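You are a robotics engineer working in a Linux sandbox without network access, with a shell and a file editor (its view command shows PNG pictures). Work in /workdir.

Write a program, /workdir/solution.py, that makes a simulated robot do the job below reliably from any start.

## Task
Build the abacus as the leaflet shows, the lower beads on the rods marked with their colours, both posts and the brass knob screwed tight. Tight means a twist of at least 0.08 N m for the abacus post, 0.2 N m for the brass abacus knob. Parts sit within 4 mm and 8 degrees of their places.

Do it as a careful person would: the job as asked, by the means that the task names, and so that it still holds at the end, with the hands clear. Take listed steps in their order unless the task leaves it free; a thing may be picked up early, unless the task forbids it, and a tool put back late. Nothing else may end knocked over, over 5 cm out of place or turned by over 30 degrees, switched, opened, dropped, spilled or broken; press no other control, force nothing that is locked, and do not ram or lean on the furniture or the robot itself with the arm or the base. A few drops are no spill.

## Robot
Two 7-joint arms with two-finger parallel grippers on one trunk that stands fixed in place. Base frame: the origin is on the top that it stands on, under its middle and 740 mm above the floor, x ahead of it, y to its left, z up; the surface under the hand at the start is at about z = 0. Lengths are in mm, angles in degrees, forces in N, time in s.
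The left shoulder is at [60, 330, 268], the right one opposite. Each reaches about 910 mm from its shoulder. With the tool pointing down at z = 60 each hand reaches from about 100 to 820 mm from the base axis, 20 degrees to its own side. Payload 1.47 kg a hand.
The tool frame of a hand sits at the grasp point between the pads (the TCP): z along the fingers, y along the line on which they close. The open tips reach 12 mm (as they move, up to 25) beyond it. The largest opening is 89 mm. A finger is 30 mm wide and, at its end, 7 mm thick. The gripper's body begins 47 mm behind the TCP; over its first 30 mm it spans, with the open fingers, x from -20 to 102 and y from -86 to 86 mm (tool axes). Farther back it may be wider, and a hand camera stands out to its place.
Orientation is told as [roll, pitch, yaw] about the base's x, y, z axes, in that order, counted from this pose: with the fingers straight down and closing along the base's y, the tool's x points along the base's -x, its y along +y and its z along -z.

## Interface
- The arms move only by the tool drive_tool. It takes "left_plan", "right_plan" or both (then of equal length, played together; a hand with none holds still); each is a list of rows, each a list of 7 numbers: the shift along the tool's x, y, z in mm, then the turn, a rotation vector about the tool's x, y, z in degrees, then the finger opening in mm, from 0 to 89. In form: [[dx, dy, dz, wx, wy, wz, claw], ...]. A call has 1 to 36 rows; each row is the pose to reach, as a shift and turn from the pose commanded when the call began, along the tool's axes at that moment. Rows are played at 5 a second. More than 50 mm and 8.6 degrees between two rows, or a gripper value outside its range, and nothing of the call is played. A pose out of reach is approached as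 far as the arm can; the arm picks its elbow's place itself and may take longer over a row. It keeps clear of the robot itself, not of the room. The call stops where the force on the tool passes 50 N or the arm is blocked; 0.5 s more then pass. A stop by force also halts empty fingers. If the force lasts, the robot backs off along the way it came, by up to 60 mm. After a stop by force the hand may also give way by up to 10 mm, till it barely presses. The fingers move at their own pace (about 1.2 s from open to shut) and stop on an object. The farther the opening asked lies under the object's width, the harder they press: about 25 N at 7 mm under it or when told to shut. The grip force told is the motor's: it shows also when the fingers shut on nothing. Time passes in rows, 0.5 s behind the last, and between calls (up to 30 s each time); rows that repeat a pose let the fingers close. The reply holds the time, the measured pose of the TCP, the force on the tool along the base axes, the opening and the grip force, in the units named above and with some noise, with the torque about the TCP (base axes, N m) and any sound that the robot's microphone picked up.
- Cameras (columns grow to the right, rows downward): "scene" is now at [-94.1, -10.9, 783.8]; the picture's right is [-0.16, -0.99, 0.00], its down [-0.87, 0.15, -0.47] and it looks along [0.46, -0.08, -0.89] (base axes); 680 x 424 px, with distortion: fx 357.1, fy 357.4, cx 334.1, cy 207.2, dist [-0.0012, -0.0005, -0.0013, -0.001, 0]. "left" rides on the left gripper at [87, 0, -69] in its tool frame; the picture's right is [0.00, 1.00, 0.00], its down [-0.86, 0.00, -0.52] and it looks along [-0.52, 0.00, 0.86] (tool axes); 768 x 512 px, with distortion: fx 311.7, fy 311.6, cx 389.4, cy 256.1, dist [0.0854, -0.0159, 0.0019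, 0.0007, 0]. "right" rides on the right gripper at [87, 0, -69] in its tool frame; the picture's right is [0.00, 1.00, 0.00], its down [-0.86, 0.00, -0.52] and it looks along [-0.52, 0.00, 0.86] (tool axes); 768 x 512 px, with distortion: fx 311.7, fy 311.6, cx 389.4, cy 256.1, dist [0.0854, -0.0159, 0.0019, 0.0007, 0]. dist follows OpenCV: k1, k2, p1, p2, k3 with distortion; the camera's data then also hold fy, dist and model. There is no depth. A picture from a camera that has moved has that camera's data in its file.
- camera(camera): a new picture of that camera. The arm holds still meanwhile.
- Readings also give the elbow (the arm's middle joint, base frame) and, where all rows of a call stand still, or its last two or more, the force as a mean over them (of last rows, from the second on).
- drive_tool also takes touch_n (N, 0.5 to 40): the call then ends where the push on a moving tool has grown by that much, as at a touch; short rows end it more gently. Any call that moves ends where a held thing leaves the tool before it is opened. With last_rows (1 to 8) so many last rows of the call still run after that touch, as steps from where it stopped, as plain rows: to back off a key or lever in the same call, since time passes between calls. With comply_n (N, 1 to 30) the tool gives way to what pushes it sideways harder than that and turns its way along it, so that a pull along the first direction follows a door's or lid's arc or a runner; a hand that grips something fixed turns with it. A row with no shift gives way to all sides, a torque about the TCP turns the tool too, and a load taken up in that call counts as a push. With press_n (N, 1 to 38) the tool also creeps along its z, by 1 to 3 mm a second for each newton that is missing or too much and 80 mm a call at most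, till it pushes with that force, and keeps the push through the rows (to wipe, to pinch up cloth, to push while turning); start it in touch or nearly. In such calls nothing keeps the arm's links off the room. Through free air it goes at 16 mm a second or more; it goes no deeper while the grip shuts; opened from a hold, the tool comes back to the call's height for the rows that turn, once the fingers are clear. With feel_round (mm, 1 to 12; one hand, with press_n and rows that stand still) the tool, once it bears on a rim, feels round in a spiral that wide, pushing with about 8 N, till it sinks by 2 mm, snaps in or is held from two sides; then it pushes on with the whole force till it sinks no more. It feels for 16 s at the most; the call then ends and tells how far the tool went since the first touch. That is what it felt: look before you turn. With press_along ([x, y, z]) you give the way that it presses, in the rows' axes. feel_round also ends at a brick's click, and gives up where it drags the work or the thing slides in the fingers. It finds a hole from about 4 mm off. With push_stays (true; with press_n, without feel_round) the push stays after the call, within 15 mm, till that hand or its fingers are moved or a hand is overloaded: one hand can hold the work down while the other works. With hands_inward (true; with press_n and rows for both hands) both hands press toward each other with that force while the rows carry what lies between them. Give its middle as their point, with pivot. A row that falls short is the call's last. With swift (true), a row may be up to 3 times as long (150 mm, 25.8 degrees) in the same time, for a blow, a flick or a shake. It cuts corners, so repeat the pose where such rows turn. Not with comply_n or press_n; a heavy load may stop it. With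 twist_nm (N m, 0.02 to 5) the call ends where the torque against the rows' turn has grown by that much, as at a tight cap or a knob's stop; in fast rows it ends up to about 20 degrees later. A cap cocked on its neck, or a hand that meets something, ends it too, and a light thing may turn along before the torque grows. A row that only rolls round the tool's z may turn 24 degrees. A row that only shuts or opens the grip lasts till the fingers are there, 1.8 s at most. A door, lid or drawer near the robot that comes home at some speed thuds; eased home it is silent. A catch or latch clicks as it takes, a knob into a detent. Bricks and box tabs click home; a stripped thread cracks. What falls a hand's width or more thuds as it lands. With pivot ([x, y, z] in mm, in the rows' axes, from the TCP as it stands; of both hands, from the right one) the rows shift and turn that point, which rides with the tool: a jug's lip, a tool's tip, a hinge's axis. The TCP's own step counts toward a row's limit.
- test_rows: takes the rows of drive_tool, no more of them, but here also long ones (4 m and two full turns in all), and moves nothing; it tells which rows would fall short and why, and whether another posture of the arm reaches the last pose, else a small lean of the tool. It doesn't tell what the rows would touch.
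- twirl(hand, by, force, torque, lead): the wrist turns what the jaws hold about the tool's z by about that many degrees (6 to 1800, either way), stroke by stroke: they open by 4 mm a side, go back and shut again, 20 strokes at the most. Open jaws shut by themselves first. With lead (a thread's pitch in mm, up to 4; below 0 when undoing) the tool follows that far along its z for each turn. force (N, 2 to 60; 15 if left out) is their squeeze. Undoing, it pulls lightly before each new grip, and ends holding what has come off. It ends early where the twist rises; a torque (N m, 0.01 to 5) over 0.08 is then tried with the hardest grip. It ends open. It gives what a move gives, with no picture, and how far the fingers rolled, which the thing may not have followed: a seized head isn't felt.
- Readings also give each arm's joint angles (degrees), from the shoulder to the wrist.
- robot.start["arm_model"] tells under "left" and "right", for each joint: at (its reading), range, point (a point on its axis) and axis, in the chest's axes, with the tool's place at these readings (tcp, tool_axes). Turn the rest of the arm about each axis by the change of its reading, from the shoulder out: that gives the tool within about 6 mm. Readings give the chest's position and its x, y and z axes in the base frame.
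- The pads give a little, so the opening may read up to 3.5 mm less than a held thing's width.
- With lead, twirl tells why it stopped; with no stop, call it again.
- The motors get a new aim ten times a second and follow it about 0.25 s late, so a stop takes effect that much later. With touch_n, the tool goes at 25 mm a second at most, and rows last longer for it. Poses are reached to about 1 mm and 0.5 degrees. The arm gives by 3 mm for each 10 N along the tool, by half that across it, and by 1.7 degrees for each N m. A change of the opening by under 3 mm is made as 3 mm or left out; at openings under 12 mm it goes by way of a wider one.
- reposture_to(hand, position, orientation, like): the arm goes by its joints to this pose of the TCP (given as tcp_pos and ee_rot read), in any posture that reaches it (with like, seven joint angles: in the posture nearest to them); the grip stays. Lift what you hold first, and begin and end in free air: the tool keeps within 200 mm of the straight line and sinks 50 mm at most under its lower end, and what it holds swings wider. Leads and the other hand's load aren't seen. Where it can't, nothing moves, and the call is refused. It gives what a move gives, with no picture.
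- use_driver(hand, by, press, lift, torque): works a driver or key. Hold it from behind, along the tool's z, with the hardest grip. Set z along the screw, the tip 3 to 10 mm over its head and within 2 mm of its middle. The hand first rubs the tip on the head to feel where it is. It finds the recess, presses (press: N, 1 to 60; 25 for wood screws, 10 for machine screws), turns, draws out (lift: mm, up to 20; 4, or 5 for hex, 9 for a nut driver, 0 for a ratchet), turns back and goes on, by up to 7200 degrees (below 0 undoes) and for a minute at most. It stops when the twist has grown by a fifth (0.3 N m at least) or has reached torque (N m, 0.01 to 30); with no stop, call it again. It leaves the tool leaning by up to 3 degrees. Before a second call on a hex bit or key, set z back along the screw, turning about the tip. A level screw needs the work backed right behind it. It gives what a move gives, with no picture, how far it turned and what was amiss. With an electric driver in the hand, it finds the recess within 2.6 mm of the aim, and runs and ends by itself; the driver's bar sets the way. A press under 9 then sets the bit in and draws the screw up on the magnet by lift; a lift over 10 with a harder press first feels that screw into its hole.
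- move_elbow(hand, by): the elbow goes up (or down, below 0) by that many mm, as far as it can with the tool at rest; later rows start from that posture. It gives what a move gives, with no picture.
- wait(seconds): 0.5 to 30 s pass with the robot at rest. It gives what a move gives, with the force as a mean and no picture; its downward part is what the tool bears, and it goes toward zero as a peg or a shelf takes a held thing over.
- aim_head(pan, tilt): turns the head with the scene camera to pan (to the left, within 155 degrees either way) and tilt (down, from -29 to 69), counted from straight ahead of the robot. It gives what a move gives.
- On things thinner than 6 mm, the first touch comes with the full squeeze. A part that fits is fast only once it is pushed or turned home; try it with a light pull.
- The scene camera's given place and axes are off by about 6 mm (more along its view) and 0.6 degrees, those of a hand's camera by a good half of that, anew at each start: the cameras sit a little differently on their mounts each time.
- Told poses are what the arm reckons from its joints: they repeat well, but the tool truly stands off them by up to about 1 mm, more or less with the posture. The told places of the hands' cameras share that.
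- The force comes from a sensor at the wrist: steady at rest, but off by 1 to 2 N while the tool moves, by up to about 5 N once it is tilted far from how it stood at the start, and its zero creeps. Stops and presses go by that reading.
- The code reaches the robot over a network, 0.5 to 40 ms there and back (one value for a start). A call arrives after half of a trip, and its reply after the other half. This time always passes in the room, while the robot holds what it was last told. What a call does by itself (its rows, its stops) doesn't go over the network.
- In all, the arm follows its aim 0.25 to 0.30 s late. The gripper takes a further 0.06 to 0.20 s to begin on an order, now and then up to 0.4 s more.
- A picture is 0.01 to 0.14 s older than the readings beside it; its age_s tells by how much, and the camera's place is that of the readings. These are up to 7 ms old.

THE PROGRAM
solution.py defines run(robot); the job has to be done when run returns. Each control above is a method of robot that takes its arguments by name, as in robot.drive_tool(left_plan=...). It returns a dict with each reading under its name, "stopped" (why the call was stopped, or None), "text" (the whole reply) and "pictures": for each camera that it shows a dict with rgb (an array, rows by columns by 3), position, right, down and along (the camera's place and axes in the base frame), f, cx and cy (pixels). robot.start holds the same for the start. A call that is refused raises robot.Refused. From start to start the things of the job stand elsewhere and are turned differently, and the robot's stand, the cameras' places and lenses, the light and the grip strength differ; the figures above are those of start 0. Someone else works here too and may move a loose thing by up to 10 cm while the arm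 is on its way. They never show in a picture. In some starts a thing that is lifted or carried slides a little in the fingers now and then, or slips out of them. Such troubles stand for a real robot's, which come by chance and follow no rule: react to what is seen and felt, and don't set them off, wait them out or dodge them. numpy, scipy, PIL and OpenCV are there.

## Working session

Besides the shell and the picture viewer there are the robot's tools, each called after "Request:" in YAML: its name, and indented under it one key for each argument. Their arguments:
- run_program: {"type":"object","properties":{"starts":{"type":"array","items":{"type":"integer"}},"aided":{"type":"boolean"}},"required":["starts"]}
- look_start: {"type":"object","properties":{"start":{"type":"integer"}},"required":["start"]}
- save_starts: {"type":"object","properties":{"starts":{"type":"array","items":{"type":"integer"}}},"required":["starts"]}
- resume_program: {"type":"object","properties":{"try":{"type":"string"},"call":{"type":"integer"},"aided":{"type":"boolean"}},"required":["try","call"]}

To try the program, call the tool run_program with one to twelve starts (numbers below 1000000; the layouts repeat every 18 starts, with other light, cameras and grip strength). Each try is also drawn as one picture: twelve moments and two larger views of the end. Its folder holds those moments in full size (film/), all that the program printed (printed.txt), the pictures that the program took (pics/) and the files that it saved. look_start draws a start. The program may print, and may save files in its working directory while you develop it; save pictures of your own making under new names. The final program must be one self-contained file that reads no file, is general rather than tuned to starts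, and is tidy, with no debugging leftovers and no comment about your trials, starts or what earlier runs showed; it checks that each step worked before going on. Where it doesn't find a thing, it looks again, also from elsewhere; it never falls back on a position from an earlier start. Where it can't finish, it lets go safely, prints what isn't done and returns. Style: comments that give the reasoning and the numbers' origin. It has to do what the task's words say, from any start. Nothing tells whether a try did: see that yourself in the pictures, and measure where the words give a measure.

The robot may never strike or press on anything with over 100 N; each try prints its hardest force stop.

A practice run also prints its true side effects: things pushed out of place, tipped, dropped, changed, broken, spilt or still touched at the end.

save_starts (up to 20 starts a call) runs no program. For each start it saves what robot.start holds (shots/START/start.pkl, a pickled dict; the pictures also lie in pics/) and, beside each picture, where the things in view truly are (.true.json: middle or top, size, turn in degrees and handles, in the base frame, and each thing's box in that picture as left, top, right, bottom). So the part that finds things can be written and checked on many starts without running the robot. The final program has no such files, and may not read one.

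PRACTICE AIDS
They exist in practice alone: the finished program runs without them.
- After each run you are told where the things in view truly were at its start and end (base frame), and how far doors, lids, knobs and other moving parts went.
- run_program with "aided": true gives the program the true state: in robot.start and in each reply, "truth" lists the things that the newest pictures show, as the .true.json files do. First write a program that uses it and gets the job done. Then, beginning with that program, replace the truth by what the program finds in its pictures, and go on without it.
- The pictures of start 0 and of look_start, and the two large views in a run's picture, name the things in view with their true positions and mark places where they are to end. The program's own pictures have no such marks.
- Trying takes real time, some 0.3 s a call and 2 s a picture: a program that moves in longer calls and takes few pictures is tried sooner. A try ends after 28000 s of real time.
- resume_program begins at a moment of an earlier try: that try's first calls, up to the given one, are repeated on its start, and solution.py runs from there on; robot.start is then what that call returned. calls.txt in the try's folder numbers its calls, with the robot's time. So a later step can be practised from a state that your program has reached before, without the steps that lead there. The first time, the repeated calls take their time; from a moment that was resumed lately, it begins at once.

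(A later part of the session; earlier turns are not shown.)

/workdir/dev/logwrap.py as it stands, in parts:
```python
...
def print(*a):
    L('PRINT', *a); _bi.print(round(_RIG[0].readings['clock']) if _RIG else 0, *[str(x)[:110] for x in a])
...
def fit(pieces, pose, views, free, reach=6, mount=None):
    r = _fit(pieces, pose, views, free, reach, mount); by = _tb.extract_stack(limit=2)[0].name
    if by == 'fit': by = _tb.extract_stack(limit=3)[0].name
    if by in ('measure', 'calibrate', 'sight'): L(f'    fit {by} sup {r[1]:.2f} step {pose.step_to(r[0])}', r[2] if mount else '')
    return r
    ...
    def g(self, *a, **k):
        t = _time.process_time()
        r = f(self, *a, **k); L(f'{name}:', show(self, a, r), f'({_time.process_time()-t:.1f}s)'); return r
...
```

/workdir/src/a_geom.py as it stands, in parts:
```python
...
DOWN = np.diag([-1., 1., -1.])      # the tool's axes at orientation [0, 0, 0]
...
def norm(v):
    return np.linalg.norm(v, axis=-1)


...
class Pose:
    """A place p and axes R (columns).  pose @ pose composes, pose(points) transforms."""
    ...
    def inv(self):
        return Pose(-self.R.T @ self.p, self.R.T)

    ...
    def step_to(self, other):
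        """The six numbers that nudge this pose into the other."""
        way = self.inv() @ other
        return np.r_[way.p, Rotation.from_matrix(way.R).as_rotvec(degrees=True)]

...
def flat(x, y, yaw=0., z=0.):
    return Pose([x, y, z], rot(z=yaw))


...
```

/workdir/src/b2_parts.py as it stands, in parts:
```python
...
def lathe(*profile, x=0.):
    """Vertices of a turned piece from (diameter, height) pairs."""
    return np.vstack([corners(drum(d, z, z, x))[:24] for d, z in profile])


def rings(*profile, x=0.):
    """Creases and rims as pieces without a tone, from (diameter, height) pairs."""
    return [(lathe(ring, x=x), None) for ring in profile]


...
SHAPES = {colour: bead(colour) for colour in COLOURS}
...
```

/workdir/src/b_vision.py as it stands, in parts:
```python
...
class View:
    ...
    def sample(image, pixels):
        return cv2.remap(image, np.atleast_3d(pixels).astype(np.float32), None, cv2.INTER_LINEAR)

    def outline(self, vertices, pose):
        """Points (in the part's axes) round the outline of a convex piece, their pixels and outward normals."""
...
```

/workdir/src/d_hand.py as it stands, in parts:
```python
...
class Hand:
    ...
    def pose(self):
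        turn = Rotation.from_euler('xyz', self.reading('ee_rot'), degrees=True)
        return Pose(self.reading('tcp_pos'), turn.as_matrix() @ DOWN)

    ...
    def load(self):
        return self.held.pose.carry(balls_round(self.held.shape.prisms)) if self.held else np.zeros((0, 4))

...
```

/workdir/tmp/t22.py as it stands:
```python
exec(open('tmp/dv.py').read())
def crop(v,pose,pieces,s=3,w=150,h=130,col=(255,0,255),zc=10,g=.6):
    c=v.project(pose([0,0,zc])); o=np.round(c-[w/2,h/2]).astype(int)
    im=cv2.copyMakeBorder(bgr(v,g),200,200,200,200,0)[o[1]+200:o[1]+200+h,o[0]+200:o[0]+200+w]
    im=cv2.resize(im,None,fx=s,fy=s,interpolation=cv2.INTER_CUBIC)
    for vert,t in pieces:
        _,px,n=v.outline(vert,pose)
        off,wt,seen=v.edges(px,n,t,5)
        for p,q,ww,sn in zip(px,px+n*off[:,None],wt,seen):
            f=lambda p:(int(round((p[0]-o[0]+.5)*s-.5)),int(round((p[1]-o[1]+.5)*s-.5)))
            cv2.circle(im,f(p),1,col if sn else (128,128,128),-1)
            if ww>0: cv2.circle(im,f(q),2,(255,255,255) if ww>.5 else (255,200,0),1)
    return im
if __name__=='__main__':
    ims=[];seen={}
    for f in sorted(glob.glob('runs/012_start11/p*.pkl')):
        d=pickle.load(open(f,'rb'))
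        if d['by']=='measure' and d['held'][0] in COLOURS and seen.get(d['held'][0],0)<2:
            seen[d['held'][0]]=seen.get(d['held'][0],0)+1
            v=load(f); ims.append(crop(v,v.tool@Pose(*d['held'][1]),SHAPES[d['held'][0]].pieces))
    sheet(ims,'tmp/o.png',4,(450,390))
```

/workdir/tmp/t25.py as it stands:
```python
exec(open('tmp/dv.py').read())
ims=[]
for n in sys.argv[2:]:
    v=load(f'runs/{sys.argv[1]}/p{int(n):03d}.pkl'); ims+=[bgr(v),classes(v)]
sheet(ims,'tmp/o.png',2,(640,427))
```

View /workdir/tmp/o.png

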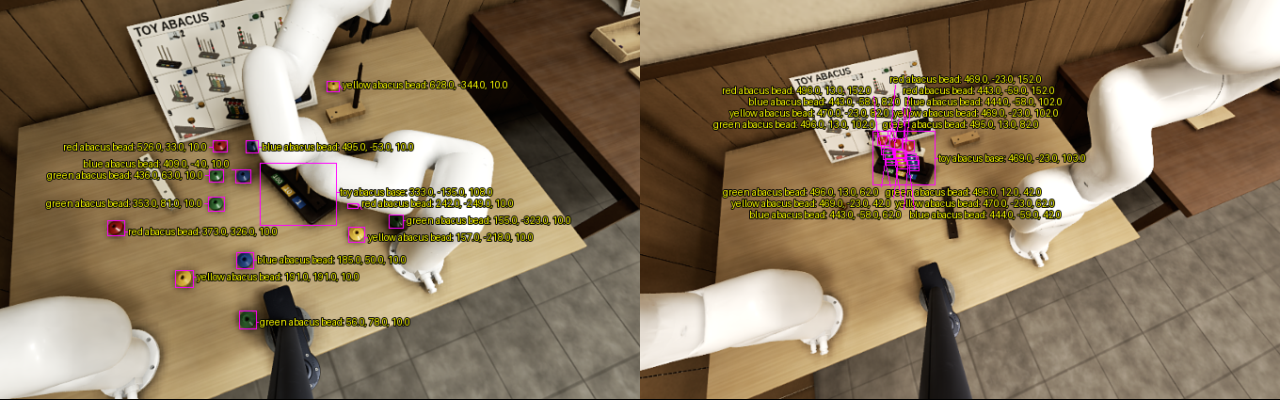

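```bash
cd /workdir; python3 tmp/t25.py 013_start1 90; grep -B1 -A3 "sight" runs/013_start3/log.txt | grep "fit sight"; awk '$1>76 && $1<125 ' runs/013_start3/log.txt | grep -v "PIC\|fit_base" | cut -c1-150 | head -24; awk '$1>845 && $1<856 ' runs/013_start3/log.txt | cut -c1-130 | grep drive
```

```text
   72.1     fit sight sup 0.69 step [0.7 0.1 0.  0.  0.  0. ] 
   72.1     fit sight sup 0.69 step [-0. -0.  0.  0.  0.  0.] 
  217.7     fit sight sup 0.73 step [0.4 0.1 0.  0.  0.  0. ] 
  217.7     fit sight sup 0.72 step [-0.  0.  0.  0.  0.  0.] 
   76.4   drive_  r [470.3, -410.0, 168.2] [-0.2, -0.2, 14.8] g9.7 F[0.0, 0.4, 0.1] q[-120, -99, 63, 126, 81, 117, 99]   
   79.2   drive_  r [469.9, -409.7, 408.1] [0.1, 0.0, 14.9] g9.7 F[0.0, 0.2, -0.1] q[-134, -70, 45, 91, 63, 132, 102]   
   84.0   repost  r [317.3, -183.9, 396.5] [-0.2, 0.2, -118.5] g9.7 F[-0.1, 0.2, -0.3] q[29, -33, 0, 119, 0, 94, -32]   
   85.0     fit measure sup 0.64 step [-0.  -0.  -0.1  0.   0.   0. ] 
   85.0     fit measure sup 0.66 step [-0.  -0.  -0.1  0.   0.   0. ] 
   85.0 find_base: True [ 399.4 -192.3    0. ][ 0.   0.  14.3] (0.0s)
   85.0 measure: False held [  0.3  -0.1 159.5][-0.  0. -0.] (0.1s)
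   86.2   drive_  r [320.7, -213.1, 396.1] [0.1, -0.1, -109.3] g9.7 F[-0.1, 0.1, -0.5] q[30, -35, -4, 120, -2, 95, -44]   
   87.2     fit measure sup 0.68 step [ 0.1 -0.  -0.   0.   0.   0. ] 
   87.2     fit measure sup 0.67 step [ 0.1 -0.  -0.  -0.   0.  -0. ] 
   87.2 find_base: True [ 399.7 -192.1    0. ][ 0.   0.  14.4] (0.0s)
   87.2 measure: True held [  0.1  -0.1 159.6][-0.  0.  0.] (0.1s)
   88.5   drive_  r [321.2, -213.2, 291.9] [0.3, -0.3, -109.8] g9.7 F[-0.1, 0.1, -0.3] q[29, -38, -4, 140, -3, 79, -43]   
   89.6     fit measure sup 0.65 step [ 0.1  0.  -0.   0.   0.   0. ] 
   89.6     fit measure sup 0.65 step [ 0.1  0.  -0.   0.   0.  -0. ] 
   89.6 find_base: True [ 400.  -192.1    0. ][ 0.   0.  14.4] (0.0s)
   89.6 measure: True held [ -0.   -0.  159.7][-0.  0. -0.] (0.1s)
   90.7   drive_  r [321.4, -212.1, 206.1] [-0.1, 0.2, -109.8] g9.7 F[0.0, 0.4, -0.2] q[29, -36, -4, 152, -3, 64, -44]   
   91.9   drive_* r [321.4, -213.1, 200.2] [-0.1, 0.2, -109.8] g9.7 F[0.0, 0.1, -0.4] q[29, -36, -5, 153, -3, 63, -44]   
   92.9   drive_* r [321.6, -212.6, 198.0] [-0.1, 0.2, -109.8] g9.7 F[0.2, 0.3, -0.2] q[29, -36, -5, 154, -3, 62, -44]   
   93.9   drive_* r [321.6, -212.4, 194.7] [-0.1, 0.2, -109.8] g9.7 F[0.0, 0.3, -0.3] q[29, -36, -5, 154, -3, 62, -44]   
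   95.7   drive_* r [321.4, -212.4, 184.2] [-0.1, 0.2, -109.8] g9.7 F[-0.4, -0.1, 0.3] q[29, -35, -5, 155, -3, 59, -44]  STOP stopped in row 6 (right 
   95.7 insert: post at [-81.1   0.5  24.5][  -0.1    0.2 -124.2] (0.0s)
   99.5   drive_  r [321.5, -212.1, 183.9] [0.0, -0.1, 130.5] g9.7 F[-3.8, 1.6, 1.2] q[3, -37, 20, 155, 13, 61, 62]   
  846.6   drive_  r [399.3, -193.3, 256.9] [0.1, -0.8, -166.2] g26.0 F[0.4, -0.1, 0.0] q[21, -20, 1, 132, 0, 69, 8]   
  847.4   drive_  r [399.9, -193.2, 245.2] [0.1, -0.8, -166.7] g26.0 F[0.4, 0.0, 0.2] q[21, -20, 1, 134, 0, 67, 8]   
  848.4   drive_* r [400.0, -193.1, 240.4] [0.1, -0.8, -166.7] g26.0 F[0.4, -0.1, 0.2] q[21, -20, 1, 134, 0, 66, 8]   
  849.2   drive_* r [398.9, -192.7, 237.4] [0.1, -0.8, -166.7] g26.0 F[0.4, 0.1, 0.1] q[21, -20, 1, 135, 0, 66, 8]   
  850.0   drive_* r [400.2, -193.2, 234.1] [0.1, -0.8, -166.7] g26.0 F[0.2, 0.1, 0.3] q[21, -19, 1, 135, 0, 65, 8]   
  852.6   drive_* r [400.7, -192.6, 204.7] [-0.2, -0.3, -166.6] g26.0 F[1.0, -0.2, 0.3] q[20, -18, 1, 139, 1, 59, 8]  STOP stopped
  853.4   drive_  r [400.5, -192.3, 207.5] [0.3, -0.5, -166.6] g26.0 F[3.4, 0.0, -0.7] q[20, -18, 2, 139, 0, 60, 8]   
  854.2   drive_  r [400.5, -192.8, 220.2] [0.2, -0.5, -166.7] g26.0 F[3.0, -0.1, 0.3] q[20, -19, 2, 137, 0, 62, 8]   
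  855.4   drive_  r [399.9, -192.7, 265.2] [0.2, -0.6, -166.7] g26.0 F[0.3, 0.0, 0.4] q[20, -21, 2, 131, 0, 70, 8]   
```

View /workdir/tmp/o.png

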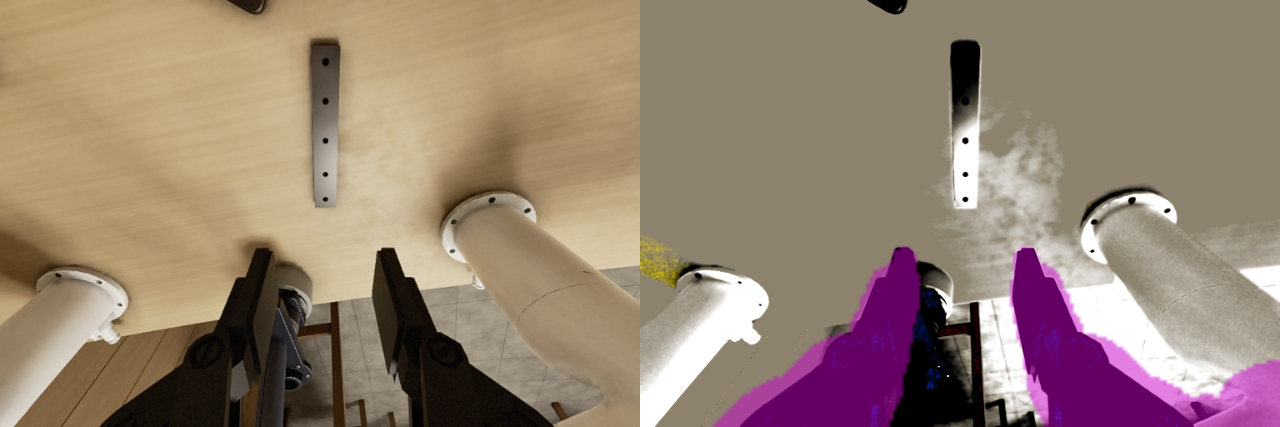

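```bash
cd /workdir; for x in "0 578 584" "5 625 631.5" "3 988 995"; do set -- $x; awk -v a=$2 -v b=$3 '$1>a && $1<b' runs/013_start$1/log.txt | grep "STOP" | cut -c1-110; done; grep -h "insert: \(post\|rail\|knob\)" runs/013*/log.txt | cut -c1-70; cat > tmp/t30.py <<'E'
import sys; __name__='x'
exec(open('tmp/t22.py').read())
ims=[]
for run in ('013_start0','013_start11','013_start3'):
    fs=sorted(glob.glob(f'runs/{run}/p*.pkl')); D=[pickle.load(open(f,'rb')) for f in fs]
    k=[i for i,d in enumerate(D) if d['by']=='measure' and d['held'][0]=='knob'][0]
    V=[load(fs[k-2]),load(fs[k-1])]; p=[Pose(*x[1]) for x in D[k-1]['loose'] if x[0]=='knob']; 
    p=min(p,key=lambda p:norm(p.p[:2]-V[1].tool.p[:2]))
    ims.append(crop(V[1],p,SHAPES['knob'].pieces,s=5,w=76,h=76,zc=8))
d=D[k+1]; fs=sorted(glob.glob('runs/013_start0/p*.pkl')); v=load(fs[-1]); ims.append(crop(v,Pose(*v.d['base'])@flat(0,0,0,194),SHAPES['knob'].pieces,s=4,w=95,h=95,zc=8))
cv2.imwrite('tmp/o.png',np.hstack(ims))
E
python3 tmp/t30.py
```

```text
  582.0   drive_* r [380.4, -96.9, 217.8] [-0.2, -0.3, -54.7] g34.4 F[-1.2, 1.0, -0.7] q[36, -13, 0, 132, 0, 6
  629.5   drive_* r [297.4, -85.7, 230.4] [0.3, -0.5, 71.8] g34.3 F[-0.5, -0.9, -0.3] q[42, -26, 3, 141, 2, 64
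  993.0   drive_* r [402.8, -192.3, 220.6] [-0.1, -0.1, -166.2] g30.0 F[-0.5, 0.0, 1.4] q[20, -19, 2, 137, 1, 
   96.2 insert: post at [-81.5  -0.1  31. ][ 0.   0.1 56.3] (0.0s)
  239.1 insert: post at [81.2 -0.  25.1][-0.2  0.1 55.8] (0.0s)
  993.5 insert: rail at [  0.2   0.4 180.5][-0.3  0.2 -0.3] (0.0s)
 1072.4 insert: knob at [  2.2   3.3 202.7][-0.2  0.1 56.2] (0.1s)
   93.0 insert: post at [-81.5  -0.7  24. ][ 0.1  0.1 56. ] (0.0s)
  240.2 insert: post at [81.5 -0.2 24.4][ 0.1  0.  55.6] (0.0s)
   93.4 insert: post at [-81.2  -0.3  25.1][-0.1  0.  56.3] (0.0s)
  235.0 insert: post at [80.8 -0.3 24.9][-0.1  0.3 56.1] (0.0s)
  995.5 insert: rail at [  0.1   0.3 179.9][  0.2  -0.2 179.7] (0.0s)
 1065.6 insert: knob at [  0.4  -0.8 203.2][-0.2 -0.  56.2] (0.1s)
   95.7 insert: post at [-81.1   0.5  24.5][  -0.1    0.2 -124.2] (0.0
  239.6 insert: post at [81.4  0.3 24.9][  -0.1    0.1 -123.8] (0.0s)
 1006.8 insert: rail at [  0.7   0.8 180.3][   0.     0.2 -179.9] (0.0
   91.4 insert: post at [-81.4   0.1  24.7][ 0.   0.4 56.1] (0.0s)
  121.0 insert: post at [-81.2  -0.   24.5][-0.1  0.1 55.8] (0.0s)
  262.5 insert: post at [81.5 -0.2 24.5][-0.2 -0.1 56.1] (0.0s)
```

View /workdir/tmp/o.png

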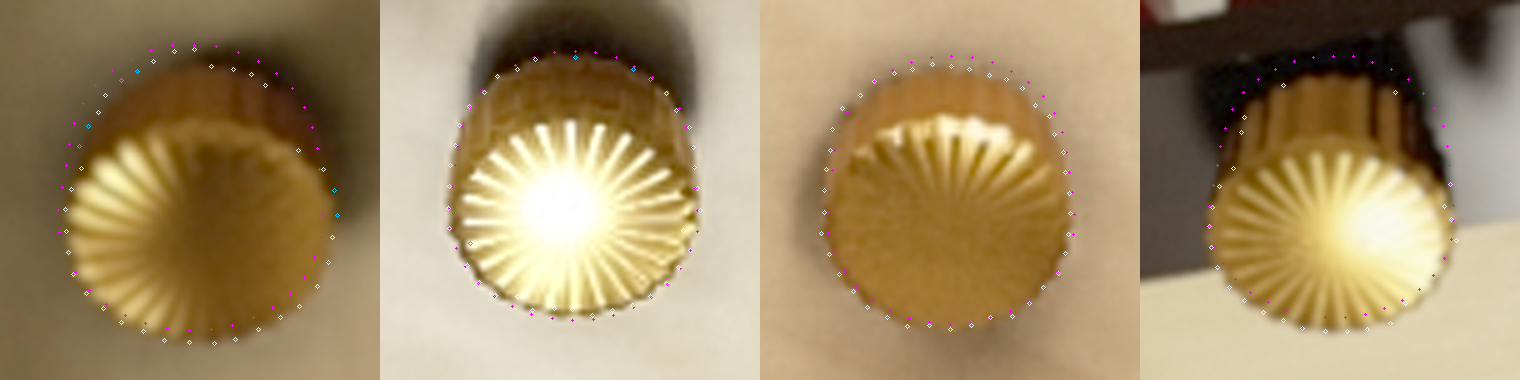

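```bash
cd /workdir; cat > tmp/t31.py <<'E'
exec(open('tmp/dv.py').read())
def prof(v,pose,d,zs,side):
    out=[]
    for z in zs:
        pts,px,n=v.outline(lathe((d,z)),pose); c=v.sample(v.soft,np.stack([px-.5*n,px+.5*n],1)); g=norm(c[:,0]-c[:,1])
        way=pose.inv()(v.pose.p)[:2]; m=(side*pts[:,:2]@way/norm(way)/norm(pts[:,:2])>.75); out.append(g[m].mean())
    return zs[np.argmax(out)]
def show(v,p,t):
    print(t,'near bottom',prof(v,p,27.6,np.arange(-3,7,.2),1).round(1),'near top',prof(v,p,27.6,np.arange(10,20,.2),1).round(1),'far top',prof(v,p,27.6,np.arange(11,22,.2),-1).round(1))
for run in ('013_start0','013_start11','013_start3'):
    fs=sorted(glob.glob(f'runs/{run}/p*.pkl')); D=[pickle.load(open(f,'rb')) for f in fs]
    k=[i for i,d in enumerate(D) if d['by']=='measure' and d['held'][0]=='knob'][0]
    v=load(fs[k]); show(v,v.tool@Pose(*v.d['held'][1]),run)
fs=sorted(glob.glob('runs/013_start0/p*.pkl')); v=load(fs[-1]); show(v,Pose(*v.d['base'])@flat(0,0,0,194),'rail')
E
python3 tmp/t31.py; grep -h "knob\|gap" runs/00[5-9]*/printed.txt | head -20 | cut -c1-160
```

```text
013_start0 near bottom 2.2 near top 14.2 far top 14.6
013_start11 near bottom 3.0 near top 15.0 far top 15.2
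013_start3 near bottom 2.8 near top 15.0 far top 15.2
rail near bottom 5.4 near top 19.8 far top 16.8
right t 2.5 pos [520.4, -309.8, 260.3] rot [0.1, 0.0, 0.1] F [0.0, -0.1, 0.0] T [0.02, 0.0, -0.01] gap 40.4 0.1 q [44.6, -3.7, -41.1, 114.7, -2.5, 68.1, -175.7]
right t 4.1 pos [520.0, -309.5, 168.2] rot [0.1, 0.0, 0.2] F [0.1, 0.0, 0.1] T [0.01, 0.0, 0.0] gap 40.4 0.1 q [103.9, -13.6, -98.3, 124.2, -16.5, 54.9, -165.2]
right t 5.8 pos [519.9, -309.8, 168.0] rot [0.1, 0.0, 0.1] F [0.2, 0.0, 0.0] T [-0.01, 0.03, -0.01] gap 10.0 25.3 q [103.9, -13.6, -98.4, 124.2, -16.5, 54.9, -1
right t 7.8 pos [520.3, -310.2, 200.5] rot [0.1, 0.0, 0.1] F [0.1, 0.0, -0.6] T [0.01, 0.01, -0.02] gap 10.0 24.7 q [95.6, -18.3, -87.6, 120.9, -20.8, 61.5, -16
right t 9.4 pos [520.5, -310.3, 260.4] rot [0.1, 0.0, 0.1] F [-0.1, 0.1, -0.4] T [-0.02, -0.01, -0.02] gap 10.0 25.4 q [88.7, -19.1, -78.0, 114.0, -19.7, 71.2, 
right t 11.4 pos [380.6, -259.9, 220.7] rot [0.1, 0.0, 0.1] F [0.2, 0.1, -0.4] T [-0.01, 0.04, -0.01] gap 10.0 25.0 q [66.2, -41.0, -45.6, 142.6, -29.6, 71.3, -
right t 13.2 pos [380.2, -179.2, 205.6] rot [0.1, 0.0, 0.1] F [0.2, 0.0, -0.4] T [-0.01, 0.03, -0.01] gap 10.0 25.3 q [74.7, -30.2, -44.6, 140.8, -23.2, 63.6, -
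right t 18.3 pos [380.4, -179.4, 184.3] rot [0.0, 0.0, 0.1] F [0.1, -0.3, 0.3] T [-0.02, 0.01, -0.02] gap 10.0 24.8 q [74.8, -28.4, -46.3, 143.1, -23.5, 59.6, -
right t 30.9 pos [376.3, -189.5, 183.9] rot [0.2, -0.1, 0.3] F [-4.2, 2.4, 6.6] T [-0.01, 0.05, 0.0] gap 10.0 24.6 q [72.5, -30.2, -45.2, 144.5, -24.2, 59.9, -1
right t 94.4 pos [376.1, -189.1, 180.2] rot [-0.1, 0.0, 50.2] F [-0.1, 0.1, 0.1] T [-0.04, -0.02, -0.01] gap 15.6 0.1 q [-5.2, -23.5, 27.8, 145.6, 12.9, 56.0, 1
right t 150.0 pos [376.6, -189.3, 179.2] rot [0.1, 0.0, 176.2] F [0.2, 0.1, 0.0] T [-0.01, 0.03, -0.01] gap 15.6 0.1 q [9.8, -21.2, 13.6, 145.9, 5.9, 54.9, 23.0
right t 2.5 pos [520.4, -309.8, 260.3] rot [0.1, 0.0, 0.1] F [0.0, -0.1, 0.0] T [0.02, 0.0, -0.01] gap 40.4 0.1 q [44.6, -3.7, -41.1, 114.7, -2.5, 68.1, -175.7]
right t 4.1 pos [520.0, -309.5, 168.2] rot [0.1, 0.0, 0.2] F [0.1, 0.0, 0.1] T [0.01, 0.0, 0.0] gap 40.4 0.1 q [103.9, -13.6, -98.3, 124.2, -16.5, 54.9, -165.2]
right t 5.7 pos [519.9, -309.6, 168.0] rot [0.1, 0.0, 0.1] F [0.1, -0.1, 0.2] T [0.02, 0.01, 0.0] gap 10.0 25.0 q [103.9, -13.6, -98.4, 124.2, -16.5, 54.9, -165
right t 7.1 pos [520.5, -309.8, 200.6] rot [0.1, 0.0, 0.1] F [0.0, 0.2, -0.4] T [-0.02, -0.02, -0.01] gap 10.0 24.8 q [95.8, -18.2, -87.8, 120.9, -20.7, 61.5, -
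right t 8.7 pos [520.1, -309.9, 400.3] rot [0.1, 0.0, 0.1] F [0.1, 0.1, -0.5] T [0.0, 0.02, 0.0] gap 10.0 24.6 q [95.2, -18.2, -77.8, 89.8, -17.7, 94.0, -163.4]
right t 10.2 pos [379.8, -179.1, 400.2] rot [0.1, 0.0, 0.0] F [0.6, -0.1, -0.3] T [0.01, 0.08, -0.01] gap 10.0 23.8 q [80.6, -31.4, -37.9, 109.6, -18.8, 95.7, -
right t 11.8 pos [379.8, -179.0, 200.1] rot [0.1, 0.0, 0.1] F [-0.2, -0.2, -0.7] T [0.03, -0.02, -0.01] gap 10.0 24.6 q [78.4, -31.7, -48.1, 141.2, -25.8, 63.7,
right t 15.8 pos [380.3, -179.3, 184.3] rot [0.0, 0.0, 0.2] F [0.2, -0.7, -1.4] T [-0.04, 0.04, 0.0] gap 10.0 24.6 q [79.7, -30.9, -50.4, 142.7, -26.9, 61.0, -1
right t 79.2 pos [380.3, -179.6, 180.9] rot [0.1, 0.1, 49.6] F [0.0, 0.0, 0.1] T [0.01, -0.01, -0.01] gap 15.6 0.1 q [-2.6, -21.3, 26.5, 144.0, 11.3, 55.9, 146.
```

```bash
cd /workdir; cat > tmp/t31.py <<'E'
exec(open('tmp/dv.py').read())
import re
for run in ('013_start0','013_start11','013_start3'):
    fs=sorted(glob.glob(f'runs/{run}/p*.pkl')); D=[pickle.load(open(f,'rb')) for f in fs]
    k=[i for i,d in enumerate(D) if d['by']=='measure' and d['held'][0]=='knob'][0]
    L=open(f'runs/{run}/log.txt').read().split('\n'); i=[i for i,l in enumerate(L) if f'PIC {k} ' in l][0]
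    g=[l for l in L[i:] if 'drive_  ' in l][0]; n=[float(x) for x in re.findall(r'-?\d+\.\d*',g)[1:7]]
    tool=Pose(n[:3],Rotation.from_euler('xyz',n[3:],degrees=True).as_matrix()@DOWN)
    V=[load(fs[j]) for j in (k-2,k-1,k)]; V[2].pose=tool@Pose(*V[2].d['mount']); est=tool@Pose(*V[2].d['held'][1]); est=flat(*est.p[:2],est.yaw)
    best=[]
    for d in (26,26.8,27.6):
        p,s,_=fit(rings((d,15)),est,V,[3,3,3,0,0,0],4); best.append(f'{d} {s:.2f} {est.step_to(p)[:3]}')
    print(run,*best)
E
python3 tmp/t31.py; awk '$1>1070' runs/013_start0/log.txt | grep -i "twirl\|drive" | cut -c1-260 | head -7
```

```text
013_start0 26 0.88 [-2.22  0.06  2.79] 26.8 0.95 [-1.89 -0.06  2.07] 27.6 0.97 [-1.2  -0.08  1.29]
013_start11 26 0.76 [-0.26 -0.24  0.9 ] 26.8 0.75 [ 0.65 -0.41 -0.2 ] 27.6 0.62 [-1.05 -0.87  0.66]
013_start3 26 0.87 [-1.85  0.63  2.4 ] 26.8 0.93 [-1.56  0.42  1.65] 27.6 0.90 [-1.36  0.42  1.43]
 1070.9   drive_* r [380.6, -96.3, 237.6] [-0.2, -0.3, -32.8] g26.4 F[0.3, 0.7, -1.0] q[27, -14, 9, 130, 2, 64, -113]   
 1072.4   drive_* r [380.8, -97.5, 231.2] [-0.2, -0.3, -32.8] g26.4 F[0.3, -0.2, -0.2] q[27, -14, 9, 131, 2, 63, -113]  STOP stopped in row 5 (right hand): the force on the tool changed by as much as was asked; the commanded pose now lies on the row's line, as
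 1076.2   drive_  r [380.5, -98.0, 231.4] [-0.3, -0.6, -152.7] g26.4 F[-0.2, 0.3, -0.1] q[14, -15, 20, 131, 6, 64, 3]   
 1077.2   drive_  r [380.4, -98.0, 231.4] [0.1, -0.3, -152.6] g36.0 F[0.3, 0.6, -0.5] q[14, -15, 21, 131, 6, 64, 4]   
 1078.0   drive_  r [381.0, -97.1, 229.5] [-0.3, 0.1, -153.1] g36.0 F[0.5, 0.6, -0.1] q[14, -15, 20, 131, 6, 63, 4]   
 1141.8   twirl  r [380.2, -98.1, 226.3] [0.2, -0.2, 16.1] g41.2 F[0.1, 0.4, -0.1] q[-33, -32, 60, 131, 29, 69, 176] {'fingers rolled': 1090.0, 'strokes': 7}  
 1203.6   twirl  r [380.7, -97.6, 224.4] [0.2, -0.5, 15.6] g41.2 F[0.2, 0.4, -0.1] q[-34, -32, 61, 131, 30, 68, 176] {'fingers rolled': 900.0, 'strokes': 6}  
```

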